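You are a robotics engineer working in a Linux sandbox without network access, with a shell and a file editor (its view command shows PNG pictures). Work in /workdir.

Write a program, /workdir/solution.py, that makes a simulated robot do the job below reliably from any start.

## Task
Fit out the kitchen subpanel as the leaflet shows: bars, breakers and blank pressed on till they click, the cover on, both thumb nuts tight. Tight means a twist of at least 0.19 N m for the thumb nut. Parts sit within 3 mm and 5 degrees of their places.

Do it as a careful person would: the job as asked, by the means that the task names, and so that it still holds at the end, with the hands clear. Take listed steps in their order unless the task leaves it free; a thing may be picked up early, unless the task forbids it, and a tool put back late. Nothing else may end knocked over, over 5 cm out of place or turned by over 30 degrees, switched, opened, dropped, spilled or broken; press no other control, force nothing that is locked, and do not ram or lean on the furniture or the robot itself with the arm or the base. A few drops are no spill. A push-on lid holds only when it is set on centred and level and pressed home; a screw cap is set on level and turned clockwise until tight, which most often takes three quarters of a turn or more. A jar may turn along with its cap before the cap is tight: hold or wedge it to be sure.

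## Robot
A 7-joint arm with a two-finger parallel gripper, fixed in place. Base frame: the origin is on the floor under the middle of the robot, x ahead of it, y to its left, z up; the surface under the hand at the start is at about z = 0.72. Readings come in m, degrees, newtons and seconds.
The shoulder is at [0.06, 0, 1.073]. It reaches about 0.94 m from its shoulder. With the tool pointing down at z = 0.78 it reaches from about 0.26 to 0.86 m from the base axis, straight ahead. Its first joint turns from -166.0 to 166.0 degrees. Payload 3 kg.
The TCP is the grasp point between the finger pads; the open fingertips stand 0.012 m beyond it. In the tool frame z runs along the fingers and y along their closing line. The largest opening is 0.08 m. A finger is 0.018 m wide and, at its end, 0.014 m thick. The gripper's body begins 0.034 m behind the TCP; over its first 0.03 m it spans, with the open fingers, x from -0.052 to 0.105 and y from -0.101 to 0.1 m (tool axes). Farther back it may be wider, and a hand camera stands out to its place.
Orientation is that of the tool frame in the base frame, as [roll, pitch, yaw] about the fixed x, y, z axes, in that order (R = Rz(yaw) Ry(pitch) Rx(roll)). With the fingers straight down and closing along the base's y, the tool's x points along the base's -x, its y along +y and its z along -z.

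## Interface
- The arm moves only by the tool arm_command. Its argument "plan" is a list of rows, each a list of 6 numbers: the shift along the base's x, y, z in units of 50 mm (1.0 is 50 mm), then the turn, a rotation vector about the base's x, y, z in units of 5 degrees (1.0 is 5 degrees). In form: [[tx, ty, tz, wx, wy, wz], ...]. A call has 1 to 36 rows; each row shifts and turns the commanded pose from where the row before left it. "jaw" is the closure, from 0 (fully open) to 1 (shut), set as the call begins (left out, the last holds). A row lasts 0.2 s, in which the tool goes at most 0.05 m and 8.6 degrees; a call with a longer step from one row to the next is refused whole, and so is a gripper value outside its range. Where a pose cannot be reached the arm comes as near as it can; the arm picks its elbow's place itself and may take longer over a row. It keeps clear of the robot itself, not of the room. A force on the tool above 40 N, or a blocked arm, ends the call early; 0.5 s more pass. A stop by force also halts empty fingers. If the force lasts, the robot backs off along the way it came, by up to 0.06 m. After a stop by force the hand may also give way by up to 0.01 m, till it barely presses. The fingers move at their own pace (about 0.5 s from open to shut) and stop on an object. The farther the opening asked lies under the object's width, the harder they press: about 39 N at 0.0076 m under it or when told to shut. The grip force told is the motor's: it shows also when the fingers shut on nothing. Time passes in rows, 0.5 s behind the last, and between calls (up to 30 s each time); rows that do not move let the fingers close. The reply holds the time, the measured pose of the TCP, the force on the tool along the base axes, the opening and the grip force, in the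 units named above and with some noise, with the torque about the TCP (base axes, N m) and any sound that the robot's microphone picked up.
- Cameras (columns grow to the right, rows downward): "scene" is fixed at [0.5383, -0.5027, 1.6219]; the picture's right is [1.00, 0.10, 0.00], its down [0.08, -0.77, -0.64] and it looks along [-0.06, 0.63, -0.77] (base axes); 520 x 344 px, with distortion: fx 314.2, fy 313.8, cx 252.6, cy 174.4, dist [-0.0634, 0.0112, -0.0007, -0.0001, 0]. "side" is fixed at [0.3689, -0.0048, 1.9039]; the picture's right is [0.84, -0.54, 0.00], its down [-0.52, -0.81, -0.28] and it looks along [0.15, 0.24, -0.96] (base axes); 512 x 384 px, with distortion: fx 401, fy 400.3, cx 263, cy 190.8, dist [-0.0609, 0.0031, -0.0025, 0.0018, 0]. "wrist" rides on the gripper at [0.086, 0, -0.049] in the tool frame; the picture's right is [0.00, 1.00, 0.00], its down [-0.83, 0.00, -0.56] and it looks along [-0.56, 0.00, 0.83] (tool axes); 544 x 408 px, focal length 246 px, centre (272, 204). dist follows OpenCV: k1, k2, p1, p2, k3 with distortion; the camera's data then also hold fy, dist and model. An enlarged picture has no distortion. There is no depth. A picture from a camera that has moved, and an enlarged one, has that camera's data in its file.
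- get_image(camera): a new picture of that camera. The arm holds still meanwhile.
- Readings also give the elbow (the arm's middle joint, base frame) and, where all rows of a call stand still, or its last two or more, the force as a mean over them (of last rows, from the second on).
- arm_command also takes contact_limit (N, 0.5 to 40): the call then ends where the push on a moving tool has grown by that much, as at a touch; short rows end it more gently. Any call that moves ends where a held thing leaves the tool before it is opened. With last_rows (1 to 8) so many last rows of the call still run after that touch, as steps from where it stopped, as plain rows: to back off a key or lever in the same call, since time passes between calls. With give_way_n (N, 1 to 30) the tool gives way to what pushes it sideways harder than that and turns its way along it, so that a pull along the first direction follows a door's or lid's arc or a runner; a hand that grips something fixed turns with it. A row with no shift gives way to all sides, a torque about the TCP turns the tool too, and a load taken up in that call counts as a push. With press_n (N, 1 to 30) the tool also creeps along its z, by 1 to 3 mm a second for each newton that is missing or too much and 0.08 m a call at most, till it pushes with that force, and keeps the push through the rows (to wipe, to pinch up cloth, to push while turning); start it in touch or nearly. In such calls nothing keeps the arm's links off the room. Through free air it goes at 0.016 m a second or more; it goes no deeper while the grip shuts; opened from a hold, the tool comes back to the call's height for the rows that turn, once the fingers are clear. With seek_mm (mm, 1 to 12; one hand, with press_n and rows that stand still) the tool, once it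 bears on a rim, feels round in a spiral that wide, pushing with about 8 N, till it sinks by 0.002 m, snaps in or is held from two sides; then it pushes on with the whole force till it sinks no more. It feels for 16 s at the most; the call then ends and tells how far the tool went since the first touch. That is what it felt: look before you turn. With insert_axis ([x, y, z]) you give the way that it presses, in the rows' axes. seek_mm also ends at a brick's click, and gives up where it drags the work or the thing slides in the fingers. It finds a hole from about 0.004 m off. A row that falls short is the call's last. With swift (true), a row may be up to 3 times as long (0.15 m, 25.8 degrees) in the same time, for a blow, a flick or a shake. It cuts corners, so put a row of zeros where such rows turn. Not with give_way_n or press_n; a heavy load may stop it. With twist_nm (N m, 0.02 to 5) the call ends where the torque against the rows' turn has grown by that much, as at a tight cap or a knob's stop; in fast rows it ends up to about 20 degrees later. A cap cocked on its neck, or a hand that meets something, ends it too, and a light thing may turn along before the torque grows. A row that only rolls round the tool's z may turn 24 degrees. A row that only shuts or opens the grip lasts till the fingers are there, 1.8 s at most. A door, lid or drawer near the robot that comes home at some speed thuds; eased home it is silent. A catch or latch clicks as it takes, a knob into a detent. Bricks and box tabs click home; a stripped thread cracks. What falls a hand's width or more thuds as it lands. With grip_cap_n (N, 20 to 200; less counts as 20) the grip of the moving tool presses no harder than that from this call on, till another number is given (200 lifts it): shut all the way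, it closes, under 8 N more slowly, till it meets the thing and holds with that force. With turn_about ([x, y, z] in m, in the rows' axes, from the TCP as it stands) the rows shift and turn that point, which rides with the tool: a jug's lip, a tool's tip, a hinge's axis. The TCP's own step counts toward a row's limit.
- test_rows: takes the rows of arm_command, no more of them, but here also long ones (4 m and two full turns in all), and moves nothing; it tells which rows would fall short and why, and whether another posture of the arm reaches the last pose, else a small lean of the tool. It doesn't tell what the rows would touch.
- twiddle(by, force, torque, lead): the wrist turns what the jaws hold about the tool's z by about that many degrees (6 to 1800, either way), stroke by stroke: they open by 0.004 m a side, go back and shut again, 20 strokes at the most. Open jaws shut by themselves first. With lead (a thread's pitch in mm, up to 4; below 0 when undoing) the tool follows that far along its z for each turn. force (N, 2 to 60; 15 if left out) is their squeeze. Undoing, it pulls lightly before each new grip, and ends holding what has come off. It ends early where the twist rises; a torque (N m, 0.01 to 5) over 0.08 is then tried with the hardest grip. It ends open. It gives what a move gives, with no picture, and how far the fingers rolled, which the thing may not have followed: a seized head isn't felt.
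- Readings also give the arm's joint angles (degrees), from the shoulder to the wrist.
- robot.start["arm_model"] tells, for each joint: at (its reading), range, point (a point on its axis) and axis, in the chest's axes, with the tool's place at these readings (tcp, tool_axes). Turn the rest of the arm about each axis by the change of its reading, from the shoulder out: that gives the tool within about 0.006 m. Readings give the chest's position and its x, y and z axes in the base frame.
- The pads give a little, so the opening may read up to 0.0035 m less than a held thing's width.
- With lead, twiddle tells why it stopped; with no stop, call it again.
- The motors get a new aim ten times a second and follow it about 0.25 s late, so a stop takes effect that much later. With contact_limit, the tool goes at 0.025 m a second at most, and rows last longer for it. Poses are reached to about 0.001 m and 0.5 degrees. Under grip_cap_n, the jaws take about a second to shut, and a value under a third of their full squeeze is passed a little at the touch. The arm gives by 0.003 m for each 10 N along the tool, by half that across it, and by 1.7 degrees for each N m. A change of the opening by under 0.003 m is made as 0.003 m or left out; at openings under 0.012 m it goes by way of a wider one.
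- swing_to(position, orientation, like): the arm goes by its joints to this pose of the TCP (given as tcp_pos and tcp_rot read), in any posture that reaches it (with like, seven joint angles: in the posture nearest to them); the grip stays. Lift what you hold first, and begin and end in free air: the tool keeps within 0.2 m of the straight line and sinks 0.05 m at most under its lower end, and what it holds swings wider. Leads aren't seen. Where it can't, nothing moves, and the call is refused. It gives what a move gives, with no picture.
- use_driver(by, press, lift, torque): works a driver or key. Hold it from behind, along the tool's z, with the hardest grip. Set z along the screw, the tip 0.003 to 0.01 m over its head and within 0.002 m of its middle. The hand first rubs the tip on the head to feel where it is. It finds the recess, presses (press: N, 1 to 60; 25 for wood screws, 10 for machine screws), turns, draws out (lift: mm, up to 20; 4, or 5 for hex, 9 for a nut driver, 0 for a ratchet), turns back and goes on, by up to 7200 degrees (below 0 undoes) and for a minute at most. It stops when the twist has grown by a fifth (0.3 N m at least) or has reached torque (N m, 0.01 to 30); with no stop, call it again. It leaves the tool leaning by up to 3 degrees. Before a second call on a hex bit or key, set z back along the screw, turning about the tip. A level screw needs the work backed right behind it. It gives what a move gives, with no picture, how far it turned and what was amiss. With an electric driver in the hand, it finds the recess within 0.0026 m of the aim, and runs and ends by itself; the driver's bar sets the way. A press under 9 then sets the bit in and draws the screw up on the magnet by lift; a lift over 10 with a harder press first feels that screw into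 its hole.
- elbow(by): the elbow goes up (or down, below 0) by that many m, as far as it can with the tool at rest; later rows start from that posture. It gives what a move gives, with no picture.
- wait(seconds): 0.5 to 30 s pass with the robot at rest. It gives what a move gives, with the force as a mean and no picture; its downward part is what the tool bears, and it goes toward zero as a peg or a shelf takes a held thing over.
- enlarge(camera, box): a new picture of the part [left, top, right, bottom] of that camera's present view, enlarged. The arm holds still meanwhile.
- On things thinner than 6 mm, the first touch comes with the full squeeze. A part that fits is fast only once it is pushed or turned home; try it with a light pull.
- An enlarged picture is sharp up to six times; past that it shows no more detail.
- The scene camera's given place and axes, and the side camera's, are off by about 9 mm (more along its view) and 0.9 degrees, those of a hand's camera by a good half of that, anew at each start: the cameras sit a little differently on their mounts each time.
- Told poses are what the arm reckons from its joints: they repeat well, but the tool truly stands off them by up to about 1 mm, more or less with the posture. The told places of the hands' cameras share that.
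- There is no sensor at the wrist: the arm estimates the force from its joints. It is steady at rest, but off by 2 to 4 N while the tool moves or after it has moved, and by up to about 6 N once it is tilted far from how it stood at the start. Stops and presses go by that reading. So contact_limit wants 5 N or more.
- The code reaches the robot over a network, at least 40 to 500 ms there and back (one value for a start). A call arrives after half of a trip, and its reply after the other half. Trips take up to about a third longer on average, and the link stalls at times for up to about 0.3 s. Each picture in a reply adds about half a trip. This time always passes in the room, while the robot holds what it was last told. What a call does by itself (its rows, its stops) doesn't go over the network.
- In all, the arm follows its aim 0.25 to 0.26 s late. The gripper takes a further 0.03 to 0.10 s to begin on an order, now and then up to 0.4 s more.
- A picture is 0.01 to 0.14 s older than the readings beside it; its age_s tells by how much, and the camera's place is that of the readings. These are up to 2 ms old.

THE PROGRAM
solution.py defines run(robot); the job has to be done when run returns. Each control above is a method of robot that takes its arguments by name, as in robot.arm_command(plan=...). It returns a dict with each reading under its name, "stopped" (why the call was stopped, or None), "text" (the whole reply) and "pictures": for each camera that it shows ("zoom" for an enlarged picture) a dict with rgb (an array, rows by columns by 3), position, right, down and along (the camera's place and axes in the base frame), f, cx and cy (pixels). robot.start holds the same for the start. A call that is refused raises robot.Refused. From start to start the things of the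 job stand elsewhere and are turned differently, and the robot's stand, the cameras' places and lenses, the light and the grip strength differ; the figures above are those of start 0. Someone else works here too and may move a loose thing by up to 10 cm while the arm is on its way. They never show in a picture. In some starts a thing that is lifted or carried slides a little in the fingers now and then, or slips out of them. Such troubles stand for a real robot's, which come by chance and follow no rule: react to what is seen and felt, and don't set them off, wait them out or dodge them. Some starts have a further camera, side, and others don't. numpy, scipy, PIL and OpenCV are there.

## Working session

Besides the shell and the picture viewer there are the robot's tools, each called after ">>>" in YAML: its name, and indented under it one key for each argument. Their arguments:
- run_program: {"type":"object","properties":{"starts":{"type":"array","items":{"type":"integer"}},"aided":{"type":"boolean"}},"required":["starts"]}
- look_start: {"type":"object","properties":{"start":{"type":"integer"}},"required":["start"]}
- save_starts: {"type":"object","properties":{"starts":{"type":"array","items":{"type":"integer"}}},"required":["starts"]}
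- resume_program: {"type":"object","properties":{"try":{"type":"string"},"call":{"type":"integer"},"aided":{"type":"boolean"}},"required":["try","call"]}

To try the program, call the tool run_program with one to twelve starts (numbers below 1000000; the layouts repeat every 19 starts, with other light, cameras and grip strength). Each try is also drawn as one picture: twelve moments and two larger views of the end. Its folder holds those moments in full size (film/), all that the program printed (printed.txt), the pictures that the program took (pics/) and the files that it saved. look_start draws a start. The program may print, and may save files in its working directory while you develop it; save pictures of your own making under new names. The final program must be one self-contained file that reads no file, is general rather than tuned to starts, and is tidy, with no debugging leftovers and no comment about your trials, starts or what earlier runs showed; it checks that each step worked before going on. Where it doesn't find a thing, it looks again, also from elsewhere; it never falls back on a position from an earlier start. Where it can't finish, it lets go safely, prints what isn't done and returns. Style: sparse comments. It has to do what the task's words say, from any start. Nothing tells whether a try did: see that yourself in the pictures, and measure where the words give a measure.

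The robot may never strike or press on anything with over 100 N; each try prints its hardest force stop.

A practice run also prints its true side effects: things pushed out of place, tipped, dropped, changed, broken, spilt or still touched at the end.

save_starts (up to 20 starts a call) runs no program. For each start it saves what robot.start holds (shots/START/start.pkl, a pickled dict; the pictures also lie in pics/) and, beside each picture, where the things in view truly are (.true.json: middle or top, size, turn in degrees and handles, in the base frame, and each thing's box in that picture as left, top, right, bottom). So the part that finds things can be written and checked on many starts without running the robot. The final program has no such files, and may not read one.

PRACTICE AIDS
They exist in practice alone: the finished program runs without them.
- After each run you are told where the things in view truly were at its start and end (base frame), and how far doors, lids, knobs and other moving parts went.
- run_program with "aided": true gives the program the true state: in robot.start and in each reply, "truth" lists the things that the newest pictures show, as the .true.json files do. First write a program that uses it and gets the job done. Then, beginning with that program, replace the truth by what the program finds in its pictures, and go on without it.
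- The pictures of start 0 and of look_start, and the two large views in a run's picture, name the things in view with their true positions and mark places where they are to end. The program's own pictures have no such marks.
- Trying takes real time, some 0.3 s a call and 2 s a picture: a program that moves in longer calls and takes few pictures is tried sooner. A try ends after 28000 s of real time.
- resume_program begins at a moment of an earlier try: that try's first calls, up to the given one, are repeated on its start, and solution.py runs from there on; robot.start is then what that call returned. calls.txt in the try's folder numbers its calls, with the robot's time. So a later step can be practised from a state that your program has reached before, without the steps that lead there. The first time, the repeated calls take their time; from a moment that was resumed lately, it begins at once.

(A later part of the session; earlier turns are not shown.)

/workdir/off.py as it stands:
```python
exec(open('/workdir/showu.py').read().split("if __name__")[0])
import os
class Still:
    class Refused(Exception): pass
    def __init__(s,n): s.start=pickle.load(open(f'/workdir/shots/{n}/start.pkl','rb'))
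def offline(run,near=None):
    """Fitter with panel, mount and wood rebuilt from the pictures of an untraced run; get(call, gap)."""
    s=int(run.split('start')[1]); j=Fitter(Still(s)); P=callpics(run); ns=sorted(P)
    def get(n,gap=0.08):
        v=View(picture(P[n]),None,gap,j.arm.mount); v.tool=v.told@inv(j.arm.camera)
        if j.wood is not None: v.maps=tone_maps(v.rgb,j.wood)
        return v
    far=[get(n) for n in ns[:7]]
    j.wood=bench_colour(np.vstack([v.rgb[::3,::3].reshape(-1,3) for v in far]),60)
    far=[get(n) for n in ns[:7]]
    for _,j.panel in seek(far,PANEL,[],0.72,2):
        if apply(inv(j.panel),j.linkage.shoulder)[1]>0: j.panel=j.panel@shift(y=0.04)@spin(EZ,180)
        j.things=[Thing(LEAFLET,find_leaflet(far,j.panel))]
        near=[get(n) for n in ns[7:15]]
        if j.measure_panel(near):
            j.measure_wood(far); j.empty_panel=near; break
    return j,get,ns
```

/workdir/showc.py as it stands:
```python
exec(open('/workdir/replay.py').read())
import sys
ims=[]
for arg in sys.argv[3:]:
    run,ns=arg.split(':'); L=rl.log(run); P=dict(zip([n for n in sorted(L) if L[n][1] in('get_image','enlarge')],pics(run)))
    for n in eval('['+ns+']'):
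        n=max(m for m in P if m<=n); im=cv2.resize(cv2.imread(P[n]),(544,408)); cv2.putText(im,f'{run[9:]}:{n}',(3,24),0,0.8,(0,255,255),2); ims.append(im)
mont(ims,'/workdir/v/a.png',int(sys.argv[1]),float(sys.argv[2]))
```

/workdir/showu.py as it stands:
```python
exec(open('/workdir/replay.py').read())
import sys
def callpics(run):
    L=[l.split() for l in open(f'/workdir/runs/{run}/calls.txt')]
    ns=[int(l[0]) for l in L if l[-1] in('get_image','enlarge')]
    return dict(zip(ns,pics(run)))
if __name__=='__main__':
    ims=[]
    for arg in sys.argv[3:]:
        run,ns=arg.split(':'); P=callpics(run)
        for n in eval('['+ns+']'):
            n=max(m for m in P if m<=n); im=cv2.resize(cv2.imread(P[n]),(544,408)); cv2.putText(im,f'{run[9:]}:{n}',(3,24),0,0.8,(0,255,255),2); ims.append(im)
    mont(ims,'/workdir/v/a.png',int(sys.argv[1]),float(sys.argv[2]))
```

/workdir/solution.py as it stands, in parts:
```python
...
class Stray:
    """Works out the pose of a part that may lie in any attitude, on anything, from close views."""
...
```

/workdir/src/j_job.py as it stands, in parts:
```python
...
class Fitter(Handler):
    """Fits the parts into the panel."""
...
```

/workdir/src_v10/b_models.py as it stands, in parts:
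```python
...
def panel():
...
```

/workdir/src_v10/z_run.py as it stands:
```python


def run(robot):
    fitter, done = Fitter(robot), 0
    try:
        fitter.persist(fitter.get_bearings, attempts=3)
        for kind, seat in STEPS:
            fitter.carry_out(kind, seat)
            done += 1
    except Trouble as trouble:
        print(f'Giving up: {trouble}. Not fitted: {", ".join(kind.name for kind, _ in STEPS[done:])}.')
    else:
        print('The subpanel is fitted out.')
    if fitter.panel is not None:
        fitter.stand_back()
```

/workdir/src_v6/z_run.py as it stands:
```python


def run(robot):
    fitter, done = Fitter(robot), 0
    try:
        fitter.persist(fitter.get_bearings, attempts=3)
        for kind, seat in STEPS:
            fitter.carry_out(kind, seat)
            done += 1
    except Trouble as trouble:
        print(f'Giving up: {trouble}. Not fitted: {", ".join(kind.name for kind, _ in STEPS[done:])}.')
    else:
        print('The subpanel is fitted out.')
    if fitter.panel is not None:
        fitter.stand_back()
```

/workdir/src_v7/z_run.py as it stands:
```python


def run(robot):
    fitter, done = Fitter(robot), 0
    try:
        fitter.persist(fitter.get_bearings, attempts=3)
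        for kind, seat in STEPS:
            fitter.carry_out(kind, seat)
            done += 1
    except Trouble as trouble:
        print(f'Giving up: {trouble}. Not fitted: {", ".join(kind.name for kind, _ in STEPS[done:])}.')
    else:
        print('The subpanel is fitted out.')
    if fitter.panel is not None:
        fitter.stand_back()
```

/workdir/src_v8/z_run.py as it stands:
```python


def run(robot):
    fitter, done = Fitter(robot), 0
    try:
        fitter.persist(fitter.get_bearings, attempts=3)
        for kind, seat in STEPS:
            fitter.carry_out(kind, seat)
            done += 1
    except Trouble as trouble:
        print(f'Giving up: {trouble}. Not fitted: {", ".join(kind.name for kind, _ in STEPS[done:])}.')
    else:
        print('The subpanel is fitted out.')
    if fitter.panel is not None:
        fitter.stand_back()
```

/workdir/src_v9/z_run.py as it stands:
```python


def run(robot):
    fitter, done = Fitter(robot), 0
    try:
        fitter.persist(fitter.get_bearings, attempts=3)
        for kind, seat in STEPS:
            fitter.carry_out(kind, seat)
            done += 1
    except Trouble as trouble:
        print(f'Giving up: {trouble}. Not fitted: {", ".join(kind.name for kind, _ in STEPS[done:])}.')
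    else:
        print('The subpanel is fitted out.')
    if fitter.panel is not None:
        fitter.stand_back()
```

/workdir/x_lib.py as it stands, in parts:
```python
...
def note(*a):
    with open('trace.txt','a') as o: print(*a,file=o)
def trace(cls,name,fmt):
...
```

View /workdir/v/a.png

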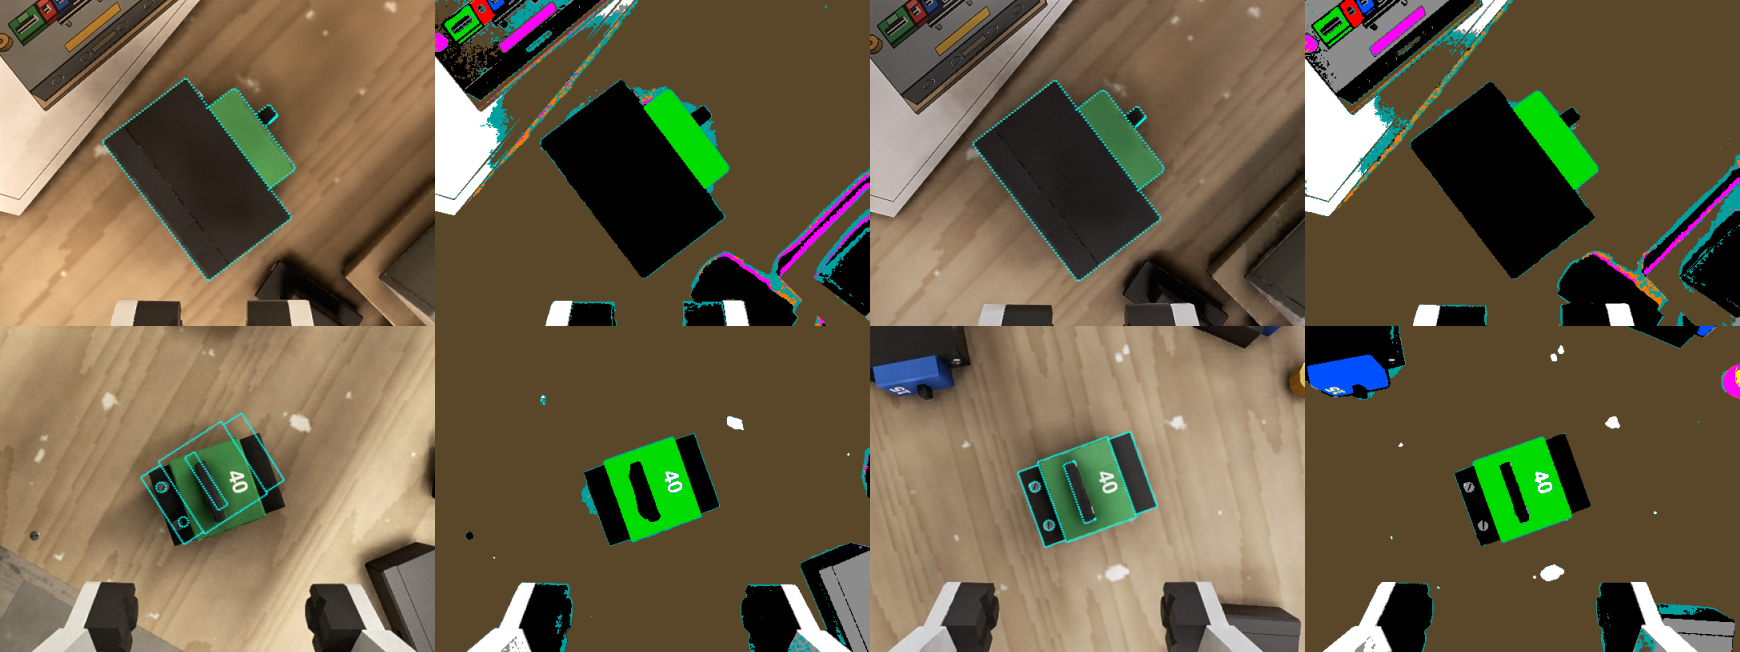

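```bash
cd /workdir
cat >> x_exa.py <<'EOF'
trace(Handler,'pull_free',lambda j,r:f'F {j.arm.force[2]} pops {j.arm.pops}')
trace(Fitter,'press_again',lambda j,r,k,p:f'{k.name} {r}')
EOF
./build.sh src/z_run.py x_lib.py x_trace.py x_all.py x_exa.py; python3 -m pyflakes solution.py 2>/dev/null | head; df -h /workdir | tail -1
```

```text
2652 solution.py
/dev/vda        252G   12G   70G  15% /
```

>>> run_program:
  starts: [2005,2006,2008,3001,3002,3003,3004,3005,3006,3007,3008,3009]

```text
start 2005: the program ran to its end; ended at 1320 s after 822 calls; force stops 0; side effects: none; picture: runs/045_start2005/film.png
truly, at the start (base frame, m): subpanel cover middle [0.678, 0.116, 0.737], turned -141.0 degrees; neutral bar middle [-0.062, 0.589, 0.728], turned -166.0 degrees; ground bar middle [0.05, 0.539, 0.73], turned 34.0 degrees; double breaker middle [0.506, 0.515, 0.745], turned 78.0 degrees; red breaker middle [0.291, 0.501, 0.754], turned -61.0 degrees; blue breaker middle [0.199, 0.506, 0.732], turned 160.0 degrees; yellow breaker middle [0.332, 0.675, 0.732], turned 38.0 degrees; yellow breaker middle [0.087, 0.718, 0.732], turned -80.0 degrees; red breaker middle [0.114, 0.445, 0.754], turned -41.0 degrees; blue breaker middle [0.17, 0.403, 0.732], turned 161.0 degrees; thumb nut middle [0.255, 0.231, 0.728], turned 11.0 degrees; thumb nut middle [0.363, 0.175, 0.728], turned 123.0 degrees; filler blank middle [0.216, 0.626, 0.732], turned 93.0 degrees
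truly, at the end (base frame, m): subpanel cover middle [0.403, 0.333, 0.805], turned -45.0 degrees; neutral bar middle [0.454, 0.383, 0.746], turned 135.0 degrees; ground bar middle [0.352, 0.281, 0.746], turned -45.0 degrees; double breaker middle [0.339, 0.396, 0.776], turned -45.0 degrees; red breaker middle [0.367, 0.369, 0.776], turned -45.0 degrees; blue breaker middle [0.476, 0.259, 0.776], turned -45.0 degrees; yellow breaker middle [0.421, 0.314, 0.776], turned -45.0 degrees; yellow breaker middle [0.44, 0.296, 0.776], turned -45.0 degrees; red breaker middle [0.457, 0.278, 0.776], turned -45.0 degrees; blue breaker middle [0.385, 0.351, 0.776], turned -45.0 degrees; thumb nut middle [0.501, 0.235, 0.799], turned 143.0 degrees; thumb nut middle [0.306, 0.43, 0.799], turned -122.0 degrees; filler blank middle [0.403, 0.333, 0.799], turned 135.0 degrees
Trouble: the yellow breaker is not where it was.
The subpanel is fitted out.

start 2006: the program ran to its end; ended at 1862 s after 862 calls; force stops 0; side effects: none; picture: runs/045_start2006/film.png
truly, at the start (base frame, m): subpanel cover middle [0.777, 0.106, 0.737], turned 102.0 degrees; neutral bar middle [0.257, 0.717, 0.73], turned 49.0 degrees; ground bar middle [0.04, 0.645, 0.728], turned -68.0 degrees; double breaker middle [0.435, 0.536, 0.745], turned -109.0 degrees; red breaker middle [0.094, 0.74, 0.732], turned -28.0 degrees; blue breaker middle [-0.078, 0.618, 0.732], turned 172.0 degrees; yellow breaker middle [0.201, 0.473, 0.732], turned -17.0 degrees; yellow breaker middle [0.0, 0.514, 0.732], turned -12.0 degrees; red breaker middle [0.307, 0.617, 0.732], turned -55.0 degrees; blue breaker middle [0.127, 0.566, 0.732], turned 151.0 degrees; thumb nut middle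 [0.089, 0.486, 0.728], turned -150.0 degrees; thumb nut middle [0.22, 0.289, 0.728], turned -61.0 degrees; filler blank middle [0.315, 0.82, 0.732], turned -129.0 degrees
truly, at the end (base frame, m): subpanel cover middle [0.404, 0.333, 0.805], turned -45.0 degrees; neutral bar middle [0.454, 0.383, 0.746], turned 135.0 degrees; ground bar middle [0.352, 0.281, 0.746], turned -45.0 degrees; double breaker middle [0.339, 0.396, 0.776], turned -45.0 degrees; red breaker middle [0.458, 0.278, 0.776], turned -45.0 degrees; blue breaker middle [0.476, 0.259, 0.776], turned -45.0 degrees; yellow breaker middle [0.421, 0.314, 0.776], turned -45.0 degrees; yellow breaker middle [0.44, 0.296, 0.776], turned -45.0 degrees; red breaker middle [0.367, 0.369, 0.776], turned -45.0 degrees; blue breaker middle [0.385, 0.351, 0.776], turned -45.0 degrees; thumb nut middle [0.501, 0.235, 0.799], turned 98.0 degrees; thumb nut middle [0.305, 0.43, 0.799], turned 162.0 degrees; filler blank middle [0.404, 0.333, 0.799], turned 135.0 degrees
Trouble: the neutral bar is not where it was.
Trouble: the red breaker slipped out.
Trouble: the arm did not arrive (the held thing left the tool; the commanded pose is now the measured one).
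Trouble: the arm did not arrive (the held thing left the tool; the commanded pose is now the measured one).
Trouble: the arm did not arrive (stopped in row 3: the held thing left the tool; the commanded pose is now the measured one).
The subpanel is fitted out.

start 2008: the program ran to its end; ended at 1444 s after 853 calls; force stops 0; side effects: none; picture: runs/045_start2008/film.png
truly, at the start (base frame, m): subpanel cover middle [0.773, 0.028, 0.737], turned -155.0 degrees; neutral bar middle [0.3, 0.696, 0.728], turned 46.0 degrees; ground bar middle [0.231, 0.517, 0.728], turned 78.0 degrees; double breaker middle [0.405, 0.576, 0.745], turned 146.0 degrees; red breaker middle [0.474, 0.485, 0.732], turned -75.0 degrees; blue breaker middle [0.215, 0.317, 0.732], turned 145.0 degrees; yellow breaker middle [0.566, 0.374, 0.754], turned -122.0 degrees; yellow breaker middle [0.286, 0.223, 0.732], turned 64.0 degrees; red breaker middle [0.116, 0.438, 0.732], turned -142.0 degrees; blue breaker middle [0.154, 0.581, 0.732], turned 167.0 degrees; thumb nut middle [0.346, 0.156, 0.728], turned 140.0 degrees; thumb nut middle [0.291, 0.363, 0.728], turned 78.0 degrees; filler blank middle [0.097, 0.659, 0.732], turned -116.0 degrees
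truly, at the end (base frame, m): subpanel cover middle [0.474, 0.261, 0.805], turned -45.0 degrees; neutral bar middle [0.525, 0.313, 0.746], turned 135.0 degrees; ground bar middle [0.423, 0.211, 0.746], turned 135.0 degrees; double breaker middle [0.41, 0.325, 0.776], turned -45.0 degrees; red breaker middle [0.437, 0.298, 0.776], turned -45.0 degrees; blue breaker middle [0.547, 0.189, 0.776], turned -45.0 degrees; yellow breaker middle [0.492, 0.243, 0.776], turned -45.0 degrees; yellow breaker middle [0.51, 0.225, 0.776], turned -45.0 degrees; red breaker middle [0.528, 0.207, 0.776], turned -45.0 degrees; blue breaker middle [0.456, 0.28, 0.776], turned -45.0 degrees; thumb nut middle [0.571, 0.164, 0.799], turned 145.0 degrees; thumb nut middle [0.376, 0.359, 0.799], turned -52.0 degrees; filler blank middle [0.474, 0.261, 0.799], turned -45.0 degrees
Trouble: the arm did not arrive (stopped in row 3: the held thing left the tool; the commanded pose is now the measured one).
Trouble: there is no free way.
Trouble: the arm did not arrive (stopped in row 4: the held thing left the tool; the commanded pose is now the measured one).
The subpanel is fitted out.

start 3001: the program ran to its end; ended at 1514 s after 866 calls; force stops 0; side effects: none; picture: runs/045_start3001/film.png
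truly, at the start (base frame, m): subpanel cover middle [0.64, -0.371, 0.737], turned -97.0 degrees; neutral bar middle [0.662, 0.521, 0.728], turned 151.0 degrees; ground bar middle [0.403, 0.404, 0.728], turned 0.0 degrees; double breaker middle [0.479, 0.529, 0.745], turned 104.0 degrees; red breaker middle [0.395, 0.319, 0.732], turned 127.0 degrees; blue breaker middle [0.333, 0.072, 0.732], turned -143.0 degrees; yellow breaker middle [0.378, 0.199, 0.732], turned 161.0 degrees; yellow breaker middle [0.678, -0.037, 0.732], turned 159.0 degrees; red breaker middle [0.529, 0.275, 0.732], turned -102.0 degrees; blue breaker middle [0.699, 0.161, 0.732], turned -148.0 degrees; thumb nut middle [0.306, 0.176, 0.728], turned -48.0 degrees; thumb nut middle [0.338, -0.113, 0.728], turned -100.0 degrees; filler blank middle [0.654, 0.34, 0.732], turned -45.0 degrees
truly, at the end (base frame, m): subpanel cover middle [0.519, 0.0, 0.805], turned -90.0 degrees; neutral bar middle [0.592, 0.0, 0.746], turned -90.0 degrees; ground bar middle [0.448, 0.0, 0.746], turned 90.0 degrees; double breaker middle [0.52, 0.09, 0.776], turned -90.0 degrees; red breaker middle [0.52, 0.052, 0.776], turned -90.0 degrees; blue breaker middle [0.52, -0.103, 0.776], turned -90.0 degrees; yellow breaker middle [0.52, -0.052, 0.776], turned -90.0 degrees; yellow breaker middle [0.52, -0.026, 0.776], turned -90.0 degrees; red breaker middle [0.52, -0.077, 0.776], turned -90.0 degrees; blue breaker middle [0.52, 0.026, 0.776], turned -90.0 degrees; thumb nut middle [0.52, -0.138, 0.799], turned -82.0 degrees; thumb nut middle [0.52, 0.138, 0.799], turned -177.0 degrees; filler blank middle [0.519, 0.0, 0.799], turned -90.0 degrees
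The subpanel is fitted out.

start 3002: the program ran to its end; ended at 1800 s after 922 calls; force stops 0; side effects: none; picture: runs/045_start3002/film.png
truly, at the start (base frame, m): subpanel cover middle [0.798, 0.002, 0.737], turned -57.0 degrees; neutral bar middle [0.277, 0.646, 0.728], turned -178.0 degrees; ground bar middle [0.174, 0.471, 0.728], turned -140.0 degrees; double breaker middle [0.545, 0.647, 0.745], turned -55.0 degrees; red breaker middle [0.62, 0.386, 0.754], turned 37.0 degrees; blue breaker middle [0.455, 0.519, 0.732], turned 157.0 degrees; yellow breaker middle [0.375, 0.183, 0.732], turned -106.0 degrees; yellow breaker middle [0.573, 0.489, 0.732], turned 165.0 degrees; red breaker middle [0.133, 0.593, 0.732], turned 142.0 degrees; blue breaker middle [0.256, 0.349, 0.732], turned -147.0 degrees; thumb nut middle [0.188, 0.385, 0.728], turned 110.0 degrees; thumb nut middle [0.53, 0.075, 0.728], turned -146.0 degrees; filler blank middle [0.368, 0.381, 0.732], turned 126.0 degrees
truly, at the end (base frame, m): subpanel cover middle [0.545, 0.262, 0.805], turned 135.0 degrees; ground bar middle [0.494, 0.211, 0.746], turned 135.0 degrees; double breaker middle [0.481, 0.325, 0.776], turned -45.0 degrees; red breaker middle [0.508, 0.298, 0.776], turned -45.0 degrees; blue breaker middle [0.526, 0.28, 0.776], turned -45.0 degrees; yellow breaker middle [0.563, 0.243, 0.776], turned -45.0 degrees; yellow breaker middle [0.581, 0.225, 0.776], turned -45.0 degrees; red breaker middle [0.599, 0.207, 0.776], turned -45.0 degrees; blue breaker middle [0.617, 0.189, 0.776], turned -45.0 degrees; thumb nut middle [0.447, 0.359, 0.799], turned -166.0 degrees; thumb nut middle [0.642, 0.164, 0.799], turned 169.0 degrees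; filler blank middle [0.545, 0.262, 0.799], turned 135.0 degrees
Trouble: the double breaker is not where it was.
Trouble: the blue breaker slipped out.
Trouble: the arm did not arrive (stopped in row 16: the held thing left the tool; the commanded pose is now the measured one).
Trouble: the yellow breaker is not where it was.
Trouble: the arm did not arrive (stopped in row 2: the held thing left the tool; the commanded pose is now the measured one).
Trouble: the arm did not arrive (stopped in row 1: the held thing left the tool; the commanded pose is now the measured one).
Trouble: the arm did not arrive (the held thing left the tool; the commanded pose is now the measured one).
The subpanel is fitted out.

start 3003: the program ran to its end; ended at 2106 s after 1082 calls; force stops 0; side effects: none; picture: runs/045_start3003/film.png
truly, at the start (base frame, m): subpanel cover middle [0.604, -0.311, 0.737], turned -8.0 degrees; neutral bar middle [0.416, 0.361, 0.728], turned -6.0 degrees; ground bar middle [0.632, 0.406, 0.728], turned 122.0 degrees; double breaker middle [0.74, 0.396, 0.745], turned -64.0 degrees; red breaker middle [0.71, 0.274, 0.732], turned -117.0 degrees; blue breaker middle [0.487, 0.438, 0.732], turned 112.0 degrees; yellow breaker middle [0.33, 0.525, 0.732], turned -132.0 degrees; yellow breaker middle [0.591, 0.298, 0.732], turned 23.0 degrees; red breaker middle [0.518, 0.583, 0.732], turned 58.0 degrees; blue breaker middle [0.341, 0.125, 0.732], turned -82.0 degrees; thumb nut middle [0.321, 0.236, 0.728], turned -142.0 degrees; thumb nut middle [0.397, -0.147, 0.728], turned -41.0 degrees; filler blank middle [0.414, 0.269, 0.732], turned 125.0 degrees
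truly, at the end (base frame, m): subpanel cover middle [0.52, 0.05, 0.805], turned 90.0 degrees; neutral bar middle [0.592, 0.05, 0.746], turned -90.0 degrees; ground bar middle [0.448, 0.05, 0.746], turned -90.0 degrees; double breaker middle [0.52, 0.14, 0.776], turned -90.0 degrees; red breaker middle [0.52, 0.102, 0.776], turned -90.0 degrees; blue breaker middle [0.52, 0.076, 0.776], turned -90.0 degrees; yellow breaker middle [0.52, 0.024, 0.776], turned -89.0 degrees; yellow breaker middle [0.52, -0.002, 0.776], turned -90.0 degrees; red breaker middle [0.52, -0.027, 0.776], turned -90.0 degrees; blue breaker middle [0.52, -0.053, 0.776], turned -90.0 degrees; thumb nut middle [0.52, -0.088, 0.799], turned 96.0 degrees; thumb nut middle [0.52, 0.188, 0.799], turned 5.0 degrees; filler blank middle [0.52, 0.05, 0.799], turned -90.0 degrees
Trouble: the arm did not arrive (stopped in row 3: the held thing left the tool; the commanded pose is now the measured one).
Trouble: the arm did not arrive (the held thing left the tool; the commanded pose is now the measured one).
Trouble: the arm did not arrive (the held thing left the tool; the commanded pose is now the measured one).
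Trouble: the arm did not arrive (the held thing left the tool; the commanded pose is now the measured one).
Trouble: the arm did not arrive (stopped in row 2: the held thing left the tool; the commanded pose is now the measured one).
The subpanel is fitted out.

start 3004: the program ran to its end; ended at 2120 s after 1098 calls; force stops 0; side effects: none; picture: runs/045_start3004/film.png
truly, at the start (base frame, m): subpanel cover middle [0.599, -0.238, 0.737], turned 52.0 degrees; neutral bar middle [0.635, 0.335, 0.728], turned 158.0 degrees; ground bar middle [0.457, 0.679, 0.728], turned 113.0 degrees; double breaker middle [0.612, 0.403, 0.745], turned 110.0 degrees; red breaker middle [0.346, 0.3, 0.732], turned -175.0 degrees; blue breaker middle [0.487, 0.473, 0.732], turned 179.0 degrees; yellow breaker middle [0.368, 0.541, 0.732], turned 38.0 degrees; yellow breaker middle [0.336, 0.166, 0.732], turned 84.0 degrees; red breaker middle [0.621, 0.514, 0.732], turned -18.0 degrees; blue breaker middle [0.35, 0.434, 0.732], turned -76.0 degrees; thumb nut middle [0.489, 0.373, 0.728], turned -180.0 degrees; thumb nut middle [0.685, 0.235, 0.728], turned 105.0 degrees; filler blank middle [0.606, 0.639, 0.732], turned 143.0 degrees
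truly, at the end (base frame, m): subpanel cover middle [0.52, 0.151, 0.805], turned 90.0 degrees; neutral bar middle [0.592, 0.15, 0.746], turned 90.0 degrees; ground bar middle [0.448, 0.15, 0.746], turned 90.0 degrees; double breaker middle [0.52, 0.24, 0.776], turned -90.0 degrees; red breaker middle [0.52, 0.073, 0.776], turned -90.0 degrees; blue breaker middle [0.52, 0.176, 0.776], turned -90.0 degrees; yellow breaker middle [0.52, 0.124, 0.776], turned -90.0 degrees; yellow breaker middle [0.52, 0.098, 0.776], turned -90.0 degrees; red breaker middle [0.52, 0.202, 0.776], turned -90.0 degrees; blue breaker middle [0.52, 0.047, 0.776], turned -90.0 degrees; thumb nut middle [0.52, 0.288, 0.799], turned 110.0 degrees; thumb nut middle [0.52, 0.012, 0.799], turned -172.0 degrees; filler blank middle [0.52, 0.151, 0.799], turned 90.0 degrees; subpanel leaflet middle [0.84, 0.207, 0.853], turned -97.0 degrees
Trouble: the neutral bar slipped out.
Trouble: the yellow breaker slipped out.
Trouble: the red breaker met something over its place.
Trouble: the arm did not arrive (the held thing left the tool; the commanded pose is now the measured one).
Trouble: the arm did not arrive (stopped in row 3: the held thing left the tool; the commanded pose is now the measured one).
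Trouble: the arm did not arrive (the held thing left the tool; the commanded pose is now the measured one).
The subpanel is fitted out.

start 3005: the program ran to its end; ended at 1200 s after 715 calls; force stops 0; side effects: none; picture: runs/045_start3005/film.png
truly, at the start (base frame, m): subpanel cover middle [0.158, -0.606, 0.737], turned 53.0 degrees; neutral bar middle [0.556, 0.013, 0.728], turned -86.0 degrees; ground bar middle [0.683, -0.074, 0.728], turned -23.0 degrees; double breaker middle [0.673, -0.361, 0.745], turned -117.0 degrees; red breaker middle [0.411, -0.132, 0.754], turned 136.0 degrees; blue breaker middle [0.647, 0.142, 0.732], turned 107.0 degrees; yellow breaker middle [0.554, -0.218, 0.754], turned 35.0 degrees; yellow breaker middle [0.879, -0.138, 0.732], turned -91.0 degrees; red breaker middle [0.581, -0.115, 0.732], turned -1.0 degrees; blue breaker middle [0.779, 0.038, 0.732], turned 116.0 degrees; thumb nut middle [0.465, -0.009, 0.728], turned -49.0 degrees; thumb nut middle [0.198, -0.282, 0.728], turned 151.0 degrees; filler blank middle [0.625, -0.283, 0.732], turned 56.0 degrees
truly, at the end (base frame, m): subpanel cover middle [0.404, -0.332, 0.805], turned -135.0 degrees; neutral bar middle [0.454, -0.383, 0.746], turned -135.0 degrees; ground bar middle [0.352, -0.281, 0.746], turned -135.0 degrees; double breaker middle [0.467, -0.268, 0.776], turned -135.0 degrees; red breaker middle [0.44, -0.296, 0.776], turned -135.0 degrees; blue breaker middle [0.421, -0.314, 0.776], turned -135.0 degrees; yellow breaker middle [0.385, -0.351, 0.776], turned -135.0 degrees; yellow breaker middle [0.367, -0.369, 0.776], turned -135.0 degrees; red breaker middle [0.348, -0.387, 0.776], turned -135.0 degrees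; blue breaker middle [0.33, -0.405, 0.776], turned -134.0 degrees; thumb nut middle [0.305, -0.43, 0.799], turned -159.0 degrees; thumb nut middle [0.501, -0.235, 0.799], turned -120.0 degrees; filler blank middle [0.404, -0.332, 0.799], turned 45.0 degrees
Trouble: the yellow breaker is not where it was.
The subpanel is fitted out.

start 3006: the program ran to its end; ended at 1721 s after 1031 calls; force stops 0; side effects: none; picture: runs/045_start3006/film.png
truly, at the start (base frame, m): subpanel cover middle [0.661, -0.213, 0.737], turned 8.0 degrees; neutral bar middle [0.656, 0.597, 0.728], turned 25.0 degrees; ground bar middle [0.766, 0.443, 0.728], turned 0.0 degrees; double breaker middle [0.731, 0.363, 0.754], turned -94.0 degrees; red breaker middle [0.638, 0.336, 0.732], turned 116.0 degrees; blue breaker middle [0.619, 0.455, 0.732], turned -104.0 degrees; yellow breaker middle [0.451, 0.479, 0.732], turned -9.0 degrees; yellow breaker middle [0.522, 0.412, 0.732], turned -128.0 degrees; red breaker middle [0.417, 0.331, 0.732], turned -158.0 degrees; blue breaker middle [0.788, 0.221, 0.732], turned 33.0 degrees; thumb nut middle [0.453, 0.235, 0.728], turned 147.0 degrees; thumb nut middle [0.457, -0.029, 0.728], turned 167.0 degrees; filler blank middle [0.476, 0.606, 0.732], turned -103.0 degrees
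truly, at the end (base frame, m): subpanel cover middle [0.62, 0.099, 0.805], turned 90.0 degrees; neutral bar middle [0.692, 0.1, 0.746], turned -90.0 degrees; ground bar middle [0.548, 0.1, 0.746], turned -90.0 degrees; double breaker middle [0.62, 0.19, 0.776], turned -90.0 degrees; red breaker middle [0.62, 0.023, 0.776], turned -90.0 degrees; blue breaker middle [0.62, -0.003, 0.776], turned -90.0 degrees; yellow breaker middle [0.62, 0.048, 0.776], turned -90.0 degrees; yellow breaker middle [0.62, 0.074, 0.776], turned -90.0 degrees; red breaker middle [0.62, 0.152, 0.776], turned -89.0 degrees; blue breaker middle [0.62, 0.126, 0.776], turned -90.0 degrees; thumb nut middle [0.62, -0.038, 0.799], turned -177.0 degrees; thumb nut middle [0.62, 0.238, 0.799], turned 156.0 degrees; filler blank middle [0.62, 0.099, 0.799], turned -90.0 degrees
Trouble: the red breaker slipped out.
Trouble: the blue breaker is not where it was.
Trouble: the arm did not arrive (the held thing left the tool; the commanded pose is now the measured one).
Trouble: the arm did not arrive (stopped in row 3: the held thing left the tool; the commanded pose is now the measured one).
Trouble: the arm did not arrive (the held thing left the tool; the commanded pose is now the measured one).
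The subpanel is fitted out.

start 3007: the program ran to its end; ended at 1660 s after 878 calls; force stops 0; side effects: none; picture: runs/045_start3007/film.png
truly, at the start (base frame, m): subpanel cover middle [0.781, 0.166, 0.737], turned 137.0 degrees; neutral bar middle [-0.001, 0.564, 0.728], turned -63.0 degrees; ground bar middle [-0.022, 0.49, 0.728], turned -45.0 degrees; double breaker middle [0.152, 0.738, 0.745], turned -77.0 degrees; red breaker middle [0.276, 0.606, 0.732], turned -32.0 degrees; blue breaker middle [0.198, 0.272, 0.732], turned -56.0 degrees; yellow breaker middle [0.225, 0.508, 0.732], turned -90.0 degrees; yellow breaker middle [0.114, 0.439, 0.732], turned -56.0 degrees; red breaker middle [0.084, 0.62, 0.732], turned 133.0 degrees; blue breaker middle [0.337, 0.791, 0.732], turned 53.0 degrees; thumb nut middle [0.347, 0.194, 0.728], turned -26.0 degrees; thumb nut middle [0.205, 0.389, 0.728], turned 162.0 degrees; filler blank middle [0.481, 0.518, 0.732], turned 119.0 degrees
truly, at the end (base frame, m): subpanel cover middle [0.404, 0.332, 0.805], turned 135.0 degrees; neutral bar middle [0.454, 0.383, 0.746], turned -45.0 degrees; ground bar middle [0.352, 0.281, 0.746], turned 135.0 degrees; double breaker middle [0.339, 0.396, 0.776], turned -45.0 degrees; red breaker middle [0.367, 0.369, 0.776], turned -44.0 degrees; blue breaker middle [0.476, 0.259, 0.776], turned -45.0 degrees; yellow breaker middle [0.44, 0.296, 0.776], turned -45.0 degrees; yellow breaker middle [0.422, 0.314, 0.775], turned -45.0 degrees; red breaker middle [0.458, 0.278, 0.776], turned -45.0 degrees; blue breaker middle [0.385, 0.351, 0.776], turned -45.0 degrees; thumb nut middle [0.501, 0.235, 0.799], turned 94.0 degrees; thumb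 nut middle [0.306, 0.43, 0.799], turned -121.0 degrees; filler blank middle [0.404, 0.332, 0.799], turned 135.0 degrees
Trouble: the ground bar is not where it was.
The subpanel is fitted out.

start 3008: the program ran to its end; ended at 1282 s after 797 calls; force stops 0; side effects: none; picture: runs/045_start3008/film.png
truly, at the start (base frame, m): subpanel cover middle [0.883, 0.058, 0.737], turned 81.0 degrees; neutral bar middle [0.218, 0.635, 0.728], turned -127.0 degrees; ground bar middle [0.259, 0.54, 0.728], turned 99.0 degrees; double breaker middle [0.421, 0.539, 0.745], turned 178.0 degrees; red breaker middle [0.593, 0.471, 0.732], turned 30.0 degrees; blue breaker middle [0.385, 0.66, 0.732], turned -157.0 degrees; yellow breaker middle [0.199, 0.4, 0.732], turned 59.0 degrees; yellow breaker middle [0.39, 0.387, 0.754], turned -52.0 degrees; red breaker middle [0.115, 0.544, 0.732], turned 30.0 degrees; blue breaker middle [0.293, 0.333, 0.732], turned 177.0 degrees; thumb nut middle [0.413, 0.159, 0.728], turned -144.0 degrees; thumb nut middle [0.361, 0.434, 0.728], turned -122.0 degrees; filler blank middle [0.418, 0.795, 0.732], turned 139.0 degrees
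truly, at the end (base frame, m): subpanel cover middle [0.545, 0.262, 0.805], turned 135.0 degrees; neutral bar middle [0.595, 0.313, 0.746], turned -45.0 degrees; ground bar middle [0.494, 0.211, 0.746], turned 135.0 degrees; double breaker middle [0.481, 0.325, 0.776], turned -45.0 degrees; red breaker middle [0.599, 0.207, 0.776], turned -45.0 degrees; blue breaker middle [0.526, 0.28, 0.776], turned -45.0 degrees; yellow breaker middle [0.581, 0.225, 0.776], turned -45.0 degrees; yellow breaker middle [0.563, 0.243, 0.776], turned -45.0 degrees; red breaker middle [0.508, 0.298, 0.776], turned -44.0 degrees; blue breaker middle [0.617, 0.189, 0.776], turned -45.0 degrees; thumb nut middle [0.447, 0.359, 0.799], turned 63.0 degrees; thumb nut middle [0.642, 0.164, 0.799], turned 9.0 degrees; filler blank middle [0.545, 0.262, 0.799], turned -45.0 degrees
The subpanel is fitted out.

start 3009: the program ran to its end; ended at 1300 s after 774 calls; force stops 0; side effects: none; picture: runs/045_start3009/film.png
truly, at the start (base frame, m): subpanel cover middle [0.814, -0.093, 0.737], turned 35.0 degrees; neutral bar middle [0.198, 0.527, 0.728], turned -47.0 degrees; ground bar middle [0.161, 0.487, 0.728], turned -56.0 degrees; double breaker middle [0.351, 0.654, 0.745], turned 44.0 degrees; red breaker middle [0.117, 0.405, 0.732], turned -166.0 degrees; blue breaker middle [0.31, 0.533, 0.732], turned 133.0 degrees; yellow breaker middle [0.342, 0.368, 0.732], turned 70.0 degrees; yellow breaker middle [0.417, 0.479, 0.732], turned -58.0 degrees; red breaker middle [0.254, 0.277, 0.732], turned -78.0 degrees; blue breaker middle [0.457, 0.404, 0.732], turned 161.0 degrees; thumb nut middle [0.655, 0.038, 0.728], turned 120.0 degrees; thumb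 nut middle [0.418, 0.323, 0.728], turned 139.0 degrees; filler blank middle [0.483, 0.618, 0.732], turned 22.0 degrees
truly, at the end (base frame, m): subpanel cover middle [0.545, 0.19, 0.805], turned 135.0 degrees; neutral bar middle [0.595, 0.242, 0.746], turned -45.0 degrees; ground bar middle [0.494, 0.14, 0.746], turned 135.0 degrees; double breaker middle [0.481, 0.255, 0.776], turned -45.0 degrees; red breaker middle [0.508, 0.227, 0.776], turned -45.0 degrees; blue breaker middle [0.526, 0.209, 0.776], turned -45.0 degrees; yellow breaker middle [0.581, 0.154, 0.776], turned -45.0 degrees; yellow breaker middle [0.563, 0.173, 0.776], turned -45.0 degrees; red breaker middle [0.599, 0.136, 0.776], turned -45.0 degrees; blue breaker middle [0.617, 0.118, 0.776], turned -45.0 degrees; thumb nut middle [0.447, 0.288, 0.799], turned 58.0 degrees; thumb nut middle [0.642, 0.093, 0.799], turned 21.0 degrees; filler blank middle [0.545, 0.19, 0.799], turned -45.0 degrees
The subpanel is fitted out.
```

```bash
cd /workdir; sed -n '/^neutral bar/,/^double/p' runs/045_start3002/trace.txt | cut -c1-130; echo; grep -B8 -A6 "!! there is no free way" runs/045_start2008/trace.txt | cut -c1-150; grep -c EXC runs/045*/trace.txt | grep -v ":0"; grep -h "pull_free\|press_again" runs/045*/trace.txt | cut -c1-60 | paste -sd';' | cut -c1-900; grep -h "pops [1-9]" runs/045*/trace.txt | head -3; tail -qn1 runs/045*/trace.txt | paste -sd';'
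```

```text
neutral bar
  inspect True neu [-460.   82.] rest1 n102
  roll done n112
  inspect True neu [-450.   72.] rest0 n118
  take tilt 0 w 11.6 gap 11.2 grip 41.1 F -0.3 n125
  sight hand 0.81 [-0.1 -0.1  3.8 -0.1  1.5  0.3] panel 0.89 [-0.1 -0.1 -0. ] n130
  sight hand 0.81 [-0.3  0.1  4.   0.4  1.3  0.4] panel 0.84 [ 0.1 -0.5 -0. ] n132
  lower_to touch 0.7 n134
  press 12 z 762.1 F 9.82 snaps 1 pops 0 n135
  press 20 z 761.0 F 18.55 snaps 2 pops 0 n136
checkpoint 2 139
double breaker

  inspect True yel [-106. -159.] rest2 n341
  way_back rank 2 cost 162 w 76 n341
  route via 1 margin 4 n342
  edge_along stop None n346
  take tilt 7 w 75.6 gap 75.9 grip 37.2 F -1.3 n351
  route: TROUBLE there is no free way n351
  route: TROUBLE there is no free way n351
  set_down: TROUBLE there is no free way n351
  !! there is no free way n351
  forget bla [-547.   15.] rest0 n356
  set_down tilt 7 ag 0.75 inhand [ 0.5  0.1 -0.  -0.3  1.6 -0.1] n360
  inspect True yel [-400.   44.] rest2 n365
  take tilt 44 w 44.0 gap 43.7 grip 36.6 F -0.6 n372
  set_down tilt 48 ag 0.97 inhand [-0.5 -0.   2.1 -0.2  1.6 -0. ] n381
  inspect True yel [-375.   96.] rest0 n385
  pull_free F 0.4 pops 0 n712;  pull_free F -0.4 pops 0 n735;  pull_free F -2.7 pops 0 n517;  pull_free F -0.3 pops 0 n799
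cpu 86 MB 300;cpu 124 MB 219;cpu 137 MB 224;cpu 91 MB 221;cpu 153 MB 240;cpu 185 MB 222;cpu 330 MB 240;cpu 79 MB 219;cpu 166 MB 219;cpu 87 MB 220;cpu 79 MB 226;cpu 71 MB 224
```

```bash
cd /workdir; for s in 3001 3003; do grep -n "^cover" -A8 runs/045_start$s/trace.txt | grep "inspect.*cov\|sight" | cut -c1-60,90-140; done; python3 - <<'EOF'
import re,subprocess
a=[]
for s in (3001,3003):
    t=open(f'/workdir/runs/045_start{s}/trace.txt').read(); n=re.findall(r'inspect True cov.* n(\d+)',t)[-1]; a.append(f'045_start{s}:{n}')
subprocess.run(['python3','showc.py','2','1.5']+a)
EOF
```

```text
127-  inspect True cov [371. 119.] rest0 n523
129-  sight hand 0.79 [ 0.4 -0.   0.  -0.7 -0.1  0.1] panel 
130-  sight hand 0.77 [ 0.4  0.1  0.  -0.7 -0.1  0. ] panel 
180-  inspect True cov [361.  83.] rest0 n717
182-  sight hand 0.94 [ 0.1 -0.1  0.2  0.5 -0.1  0. ] panel 
183-  sight hand 0.94 [-0.  -0.2  0.3  0.4 -0.1  0.1] panel 
```

View /workdir/v/a.png

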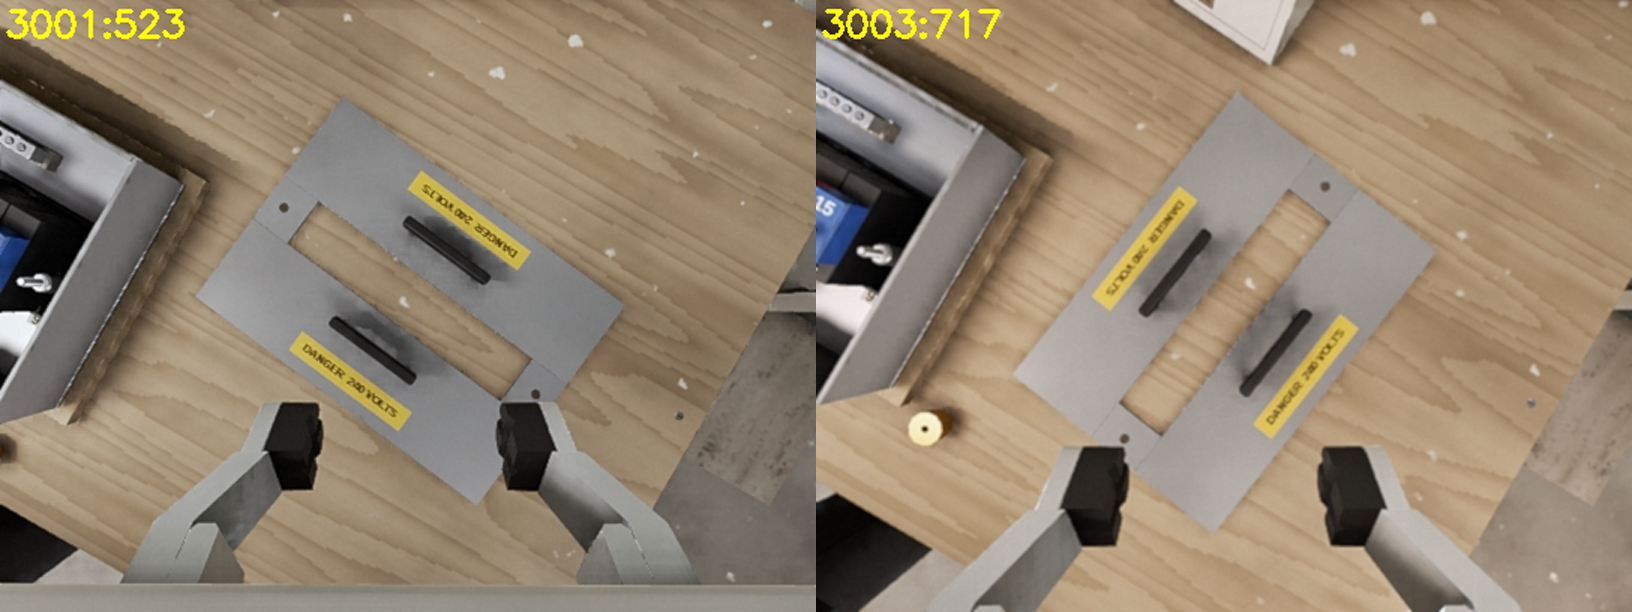

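```bash
cd /workdir; cat x_cfg.py x_slip.py
```

```text
SEED,CHANCE,REPEAT=3,0.4,{'nut':1,'blank':1}

_lt=Fitter.lower_to
def lt(j,seat,high,low,aside=UPRIGHT):
    a=j.arm; kind=j.held.kind
    if not hasattr(j,'rng'): j.rng=np.random.default_rng(int(abs(j.panel[:2,3]).sum()*1e6)+SEED); j.inj=collections.Counter()
    rng=j.rng
    if j.inj[j.count]<REPEAT.get(kind.name.split()[-1],0) and rng.random()<(CHANCE if kind in BREAKERS+BARS else 2*CHANCE):
        j.inj[j.count]+=1
        mode=rng.choice(['high','low','off'],p=[.35,.2,.45]); goal=j.panel@(aside if kind not in BARS or rng.random()<.7 else UPRIGHT)@seat@inv(j.in_hand); T=raised(goal,high); d=np.zeros(3)
        if mode=='off':
            for _ in range(20):
                d=np.array([rng.uniform(-.09,.09),rng.uniform(-.06,.06),.02+(.045 if kind in (NUT,BLANK) else 0)*rng.random()]); U=shift(*j.panel[:3,:3]@d)@T; q,ok=j.linkage.solve(U)
                if ok[0] and j.leeway(j.obstacles(),U,j.linkage.forward(q)[1][0],.012)>=.012: T=U; break
        j.travel(T)
        if mode=='low': a.follow([raised(goal,low+rng.uniform(0,.02))],contact_limit=8)
        j.check_hold()
        note('INJECT',kind.name,mode,(d*1e3).round(),f'n{a.robot.n}')
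        a.jaws(min(.08,j.width+.008)); a.follow([raised(a.aim,.025)],rest=1); a.jaws(0); j.check_hold()
        note('  still held')
    return _lt(j,seat,high,low,aside)
Fitter.lower_to=lt
_ps=Fitter.persist
Fitter.persist=lambda j,action,*a,attempts=12:_ps(j,action,*a,attempts=attempts)
_se=Looker.search
def se(j,kind):
    try: return _se(j,kind)
    except Trouble as e:
        if 'not to be found' in str(e):
            j.nf=getattr(j,'nf',0)+1
            if j.nf>=2: note('GIVE UP'); raise SystemExit
        raise
Looker.search=se
_r2=run
def run(robot):
    try: _r2(robot)
    except SystemExit: pass
```

```bash
cd /workdir; cat > x_cfg.py <<'EOF'

SEED,CHANCE,REPEAT=11,0.17,{'nut':1,'blank':1,'bar':1,'breaker':1}
_ph=Fitter.press_home
def ph(j):
    if j.count==int(abs(j.panel[:2,3]).sum()*1e6)%13: j.arm.pops+=1; note('INJECT pop')
    _ph(j)
Fitter.press_home=ph
EOF
sed -i 's/^Fitter.persist=lambda.*$//; s/^_ps=Fitter.persist$//' x_slip.py; ./build.sh src/z_run.py x_lib.py x_trace.py x_all.py x_exa.py x_slip.py x_cfg.py
```

```text
2695 solution.py
```

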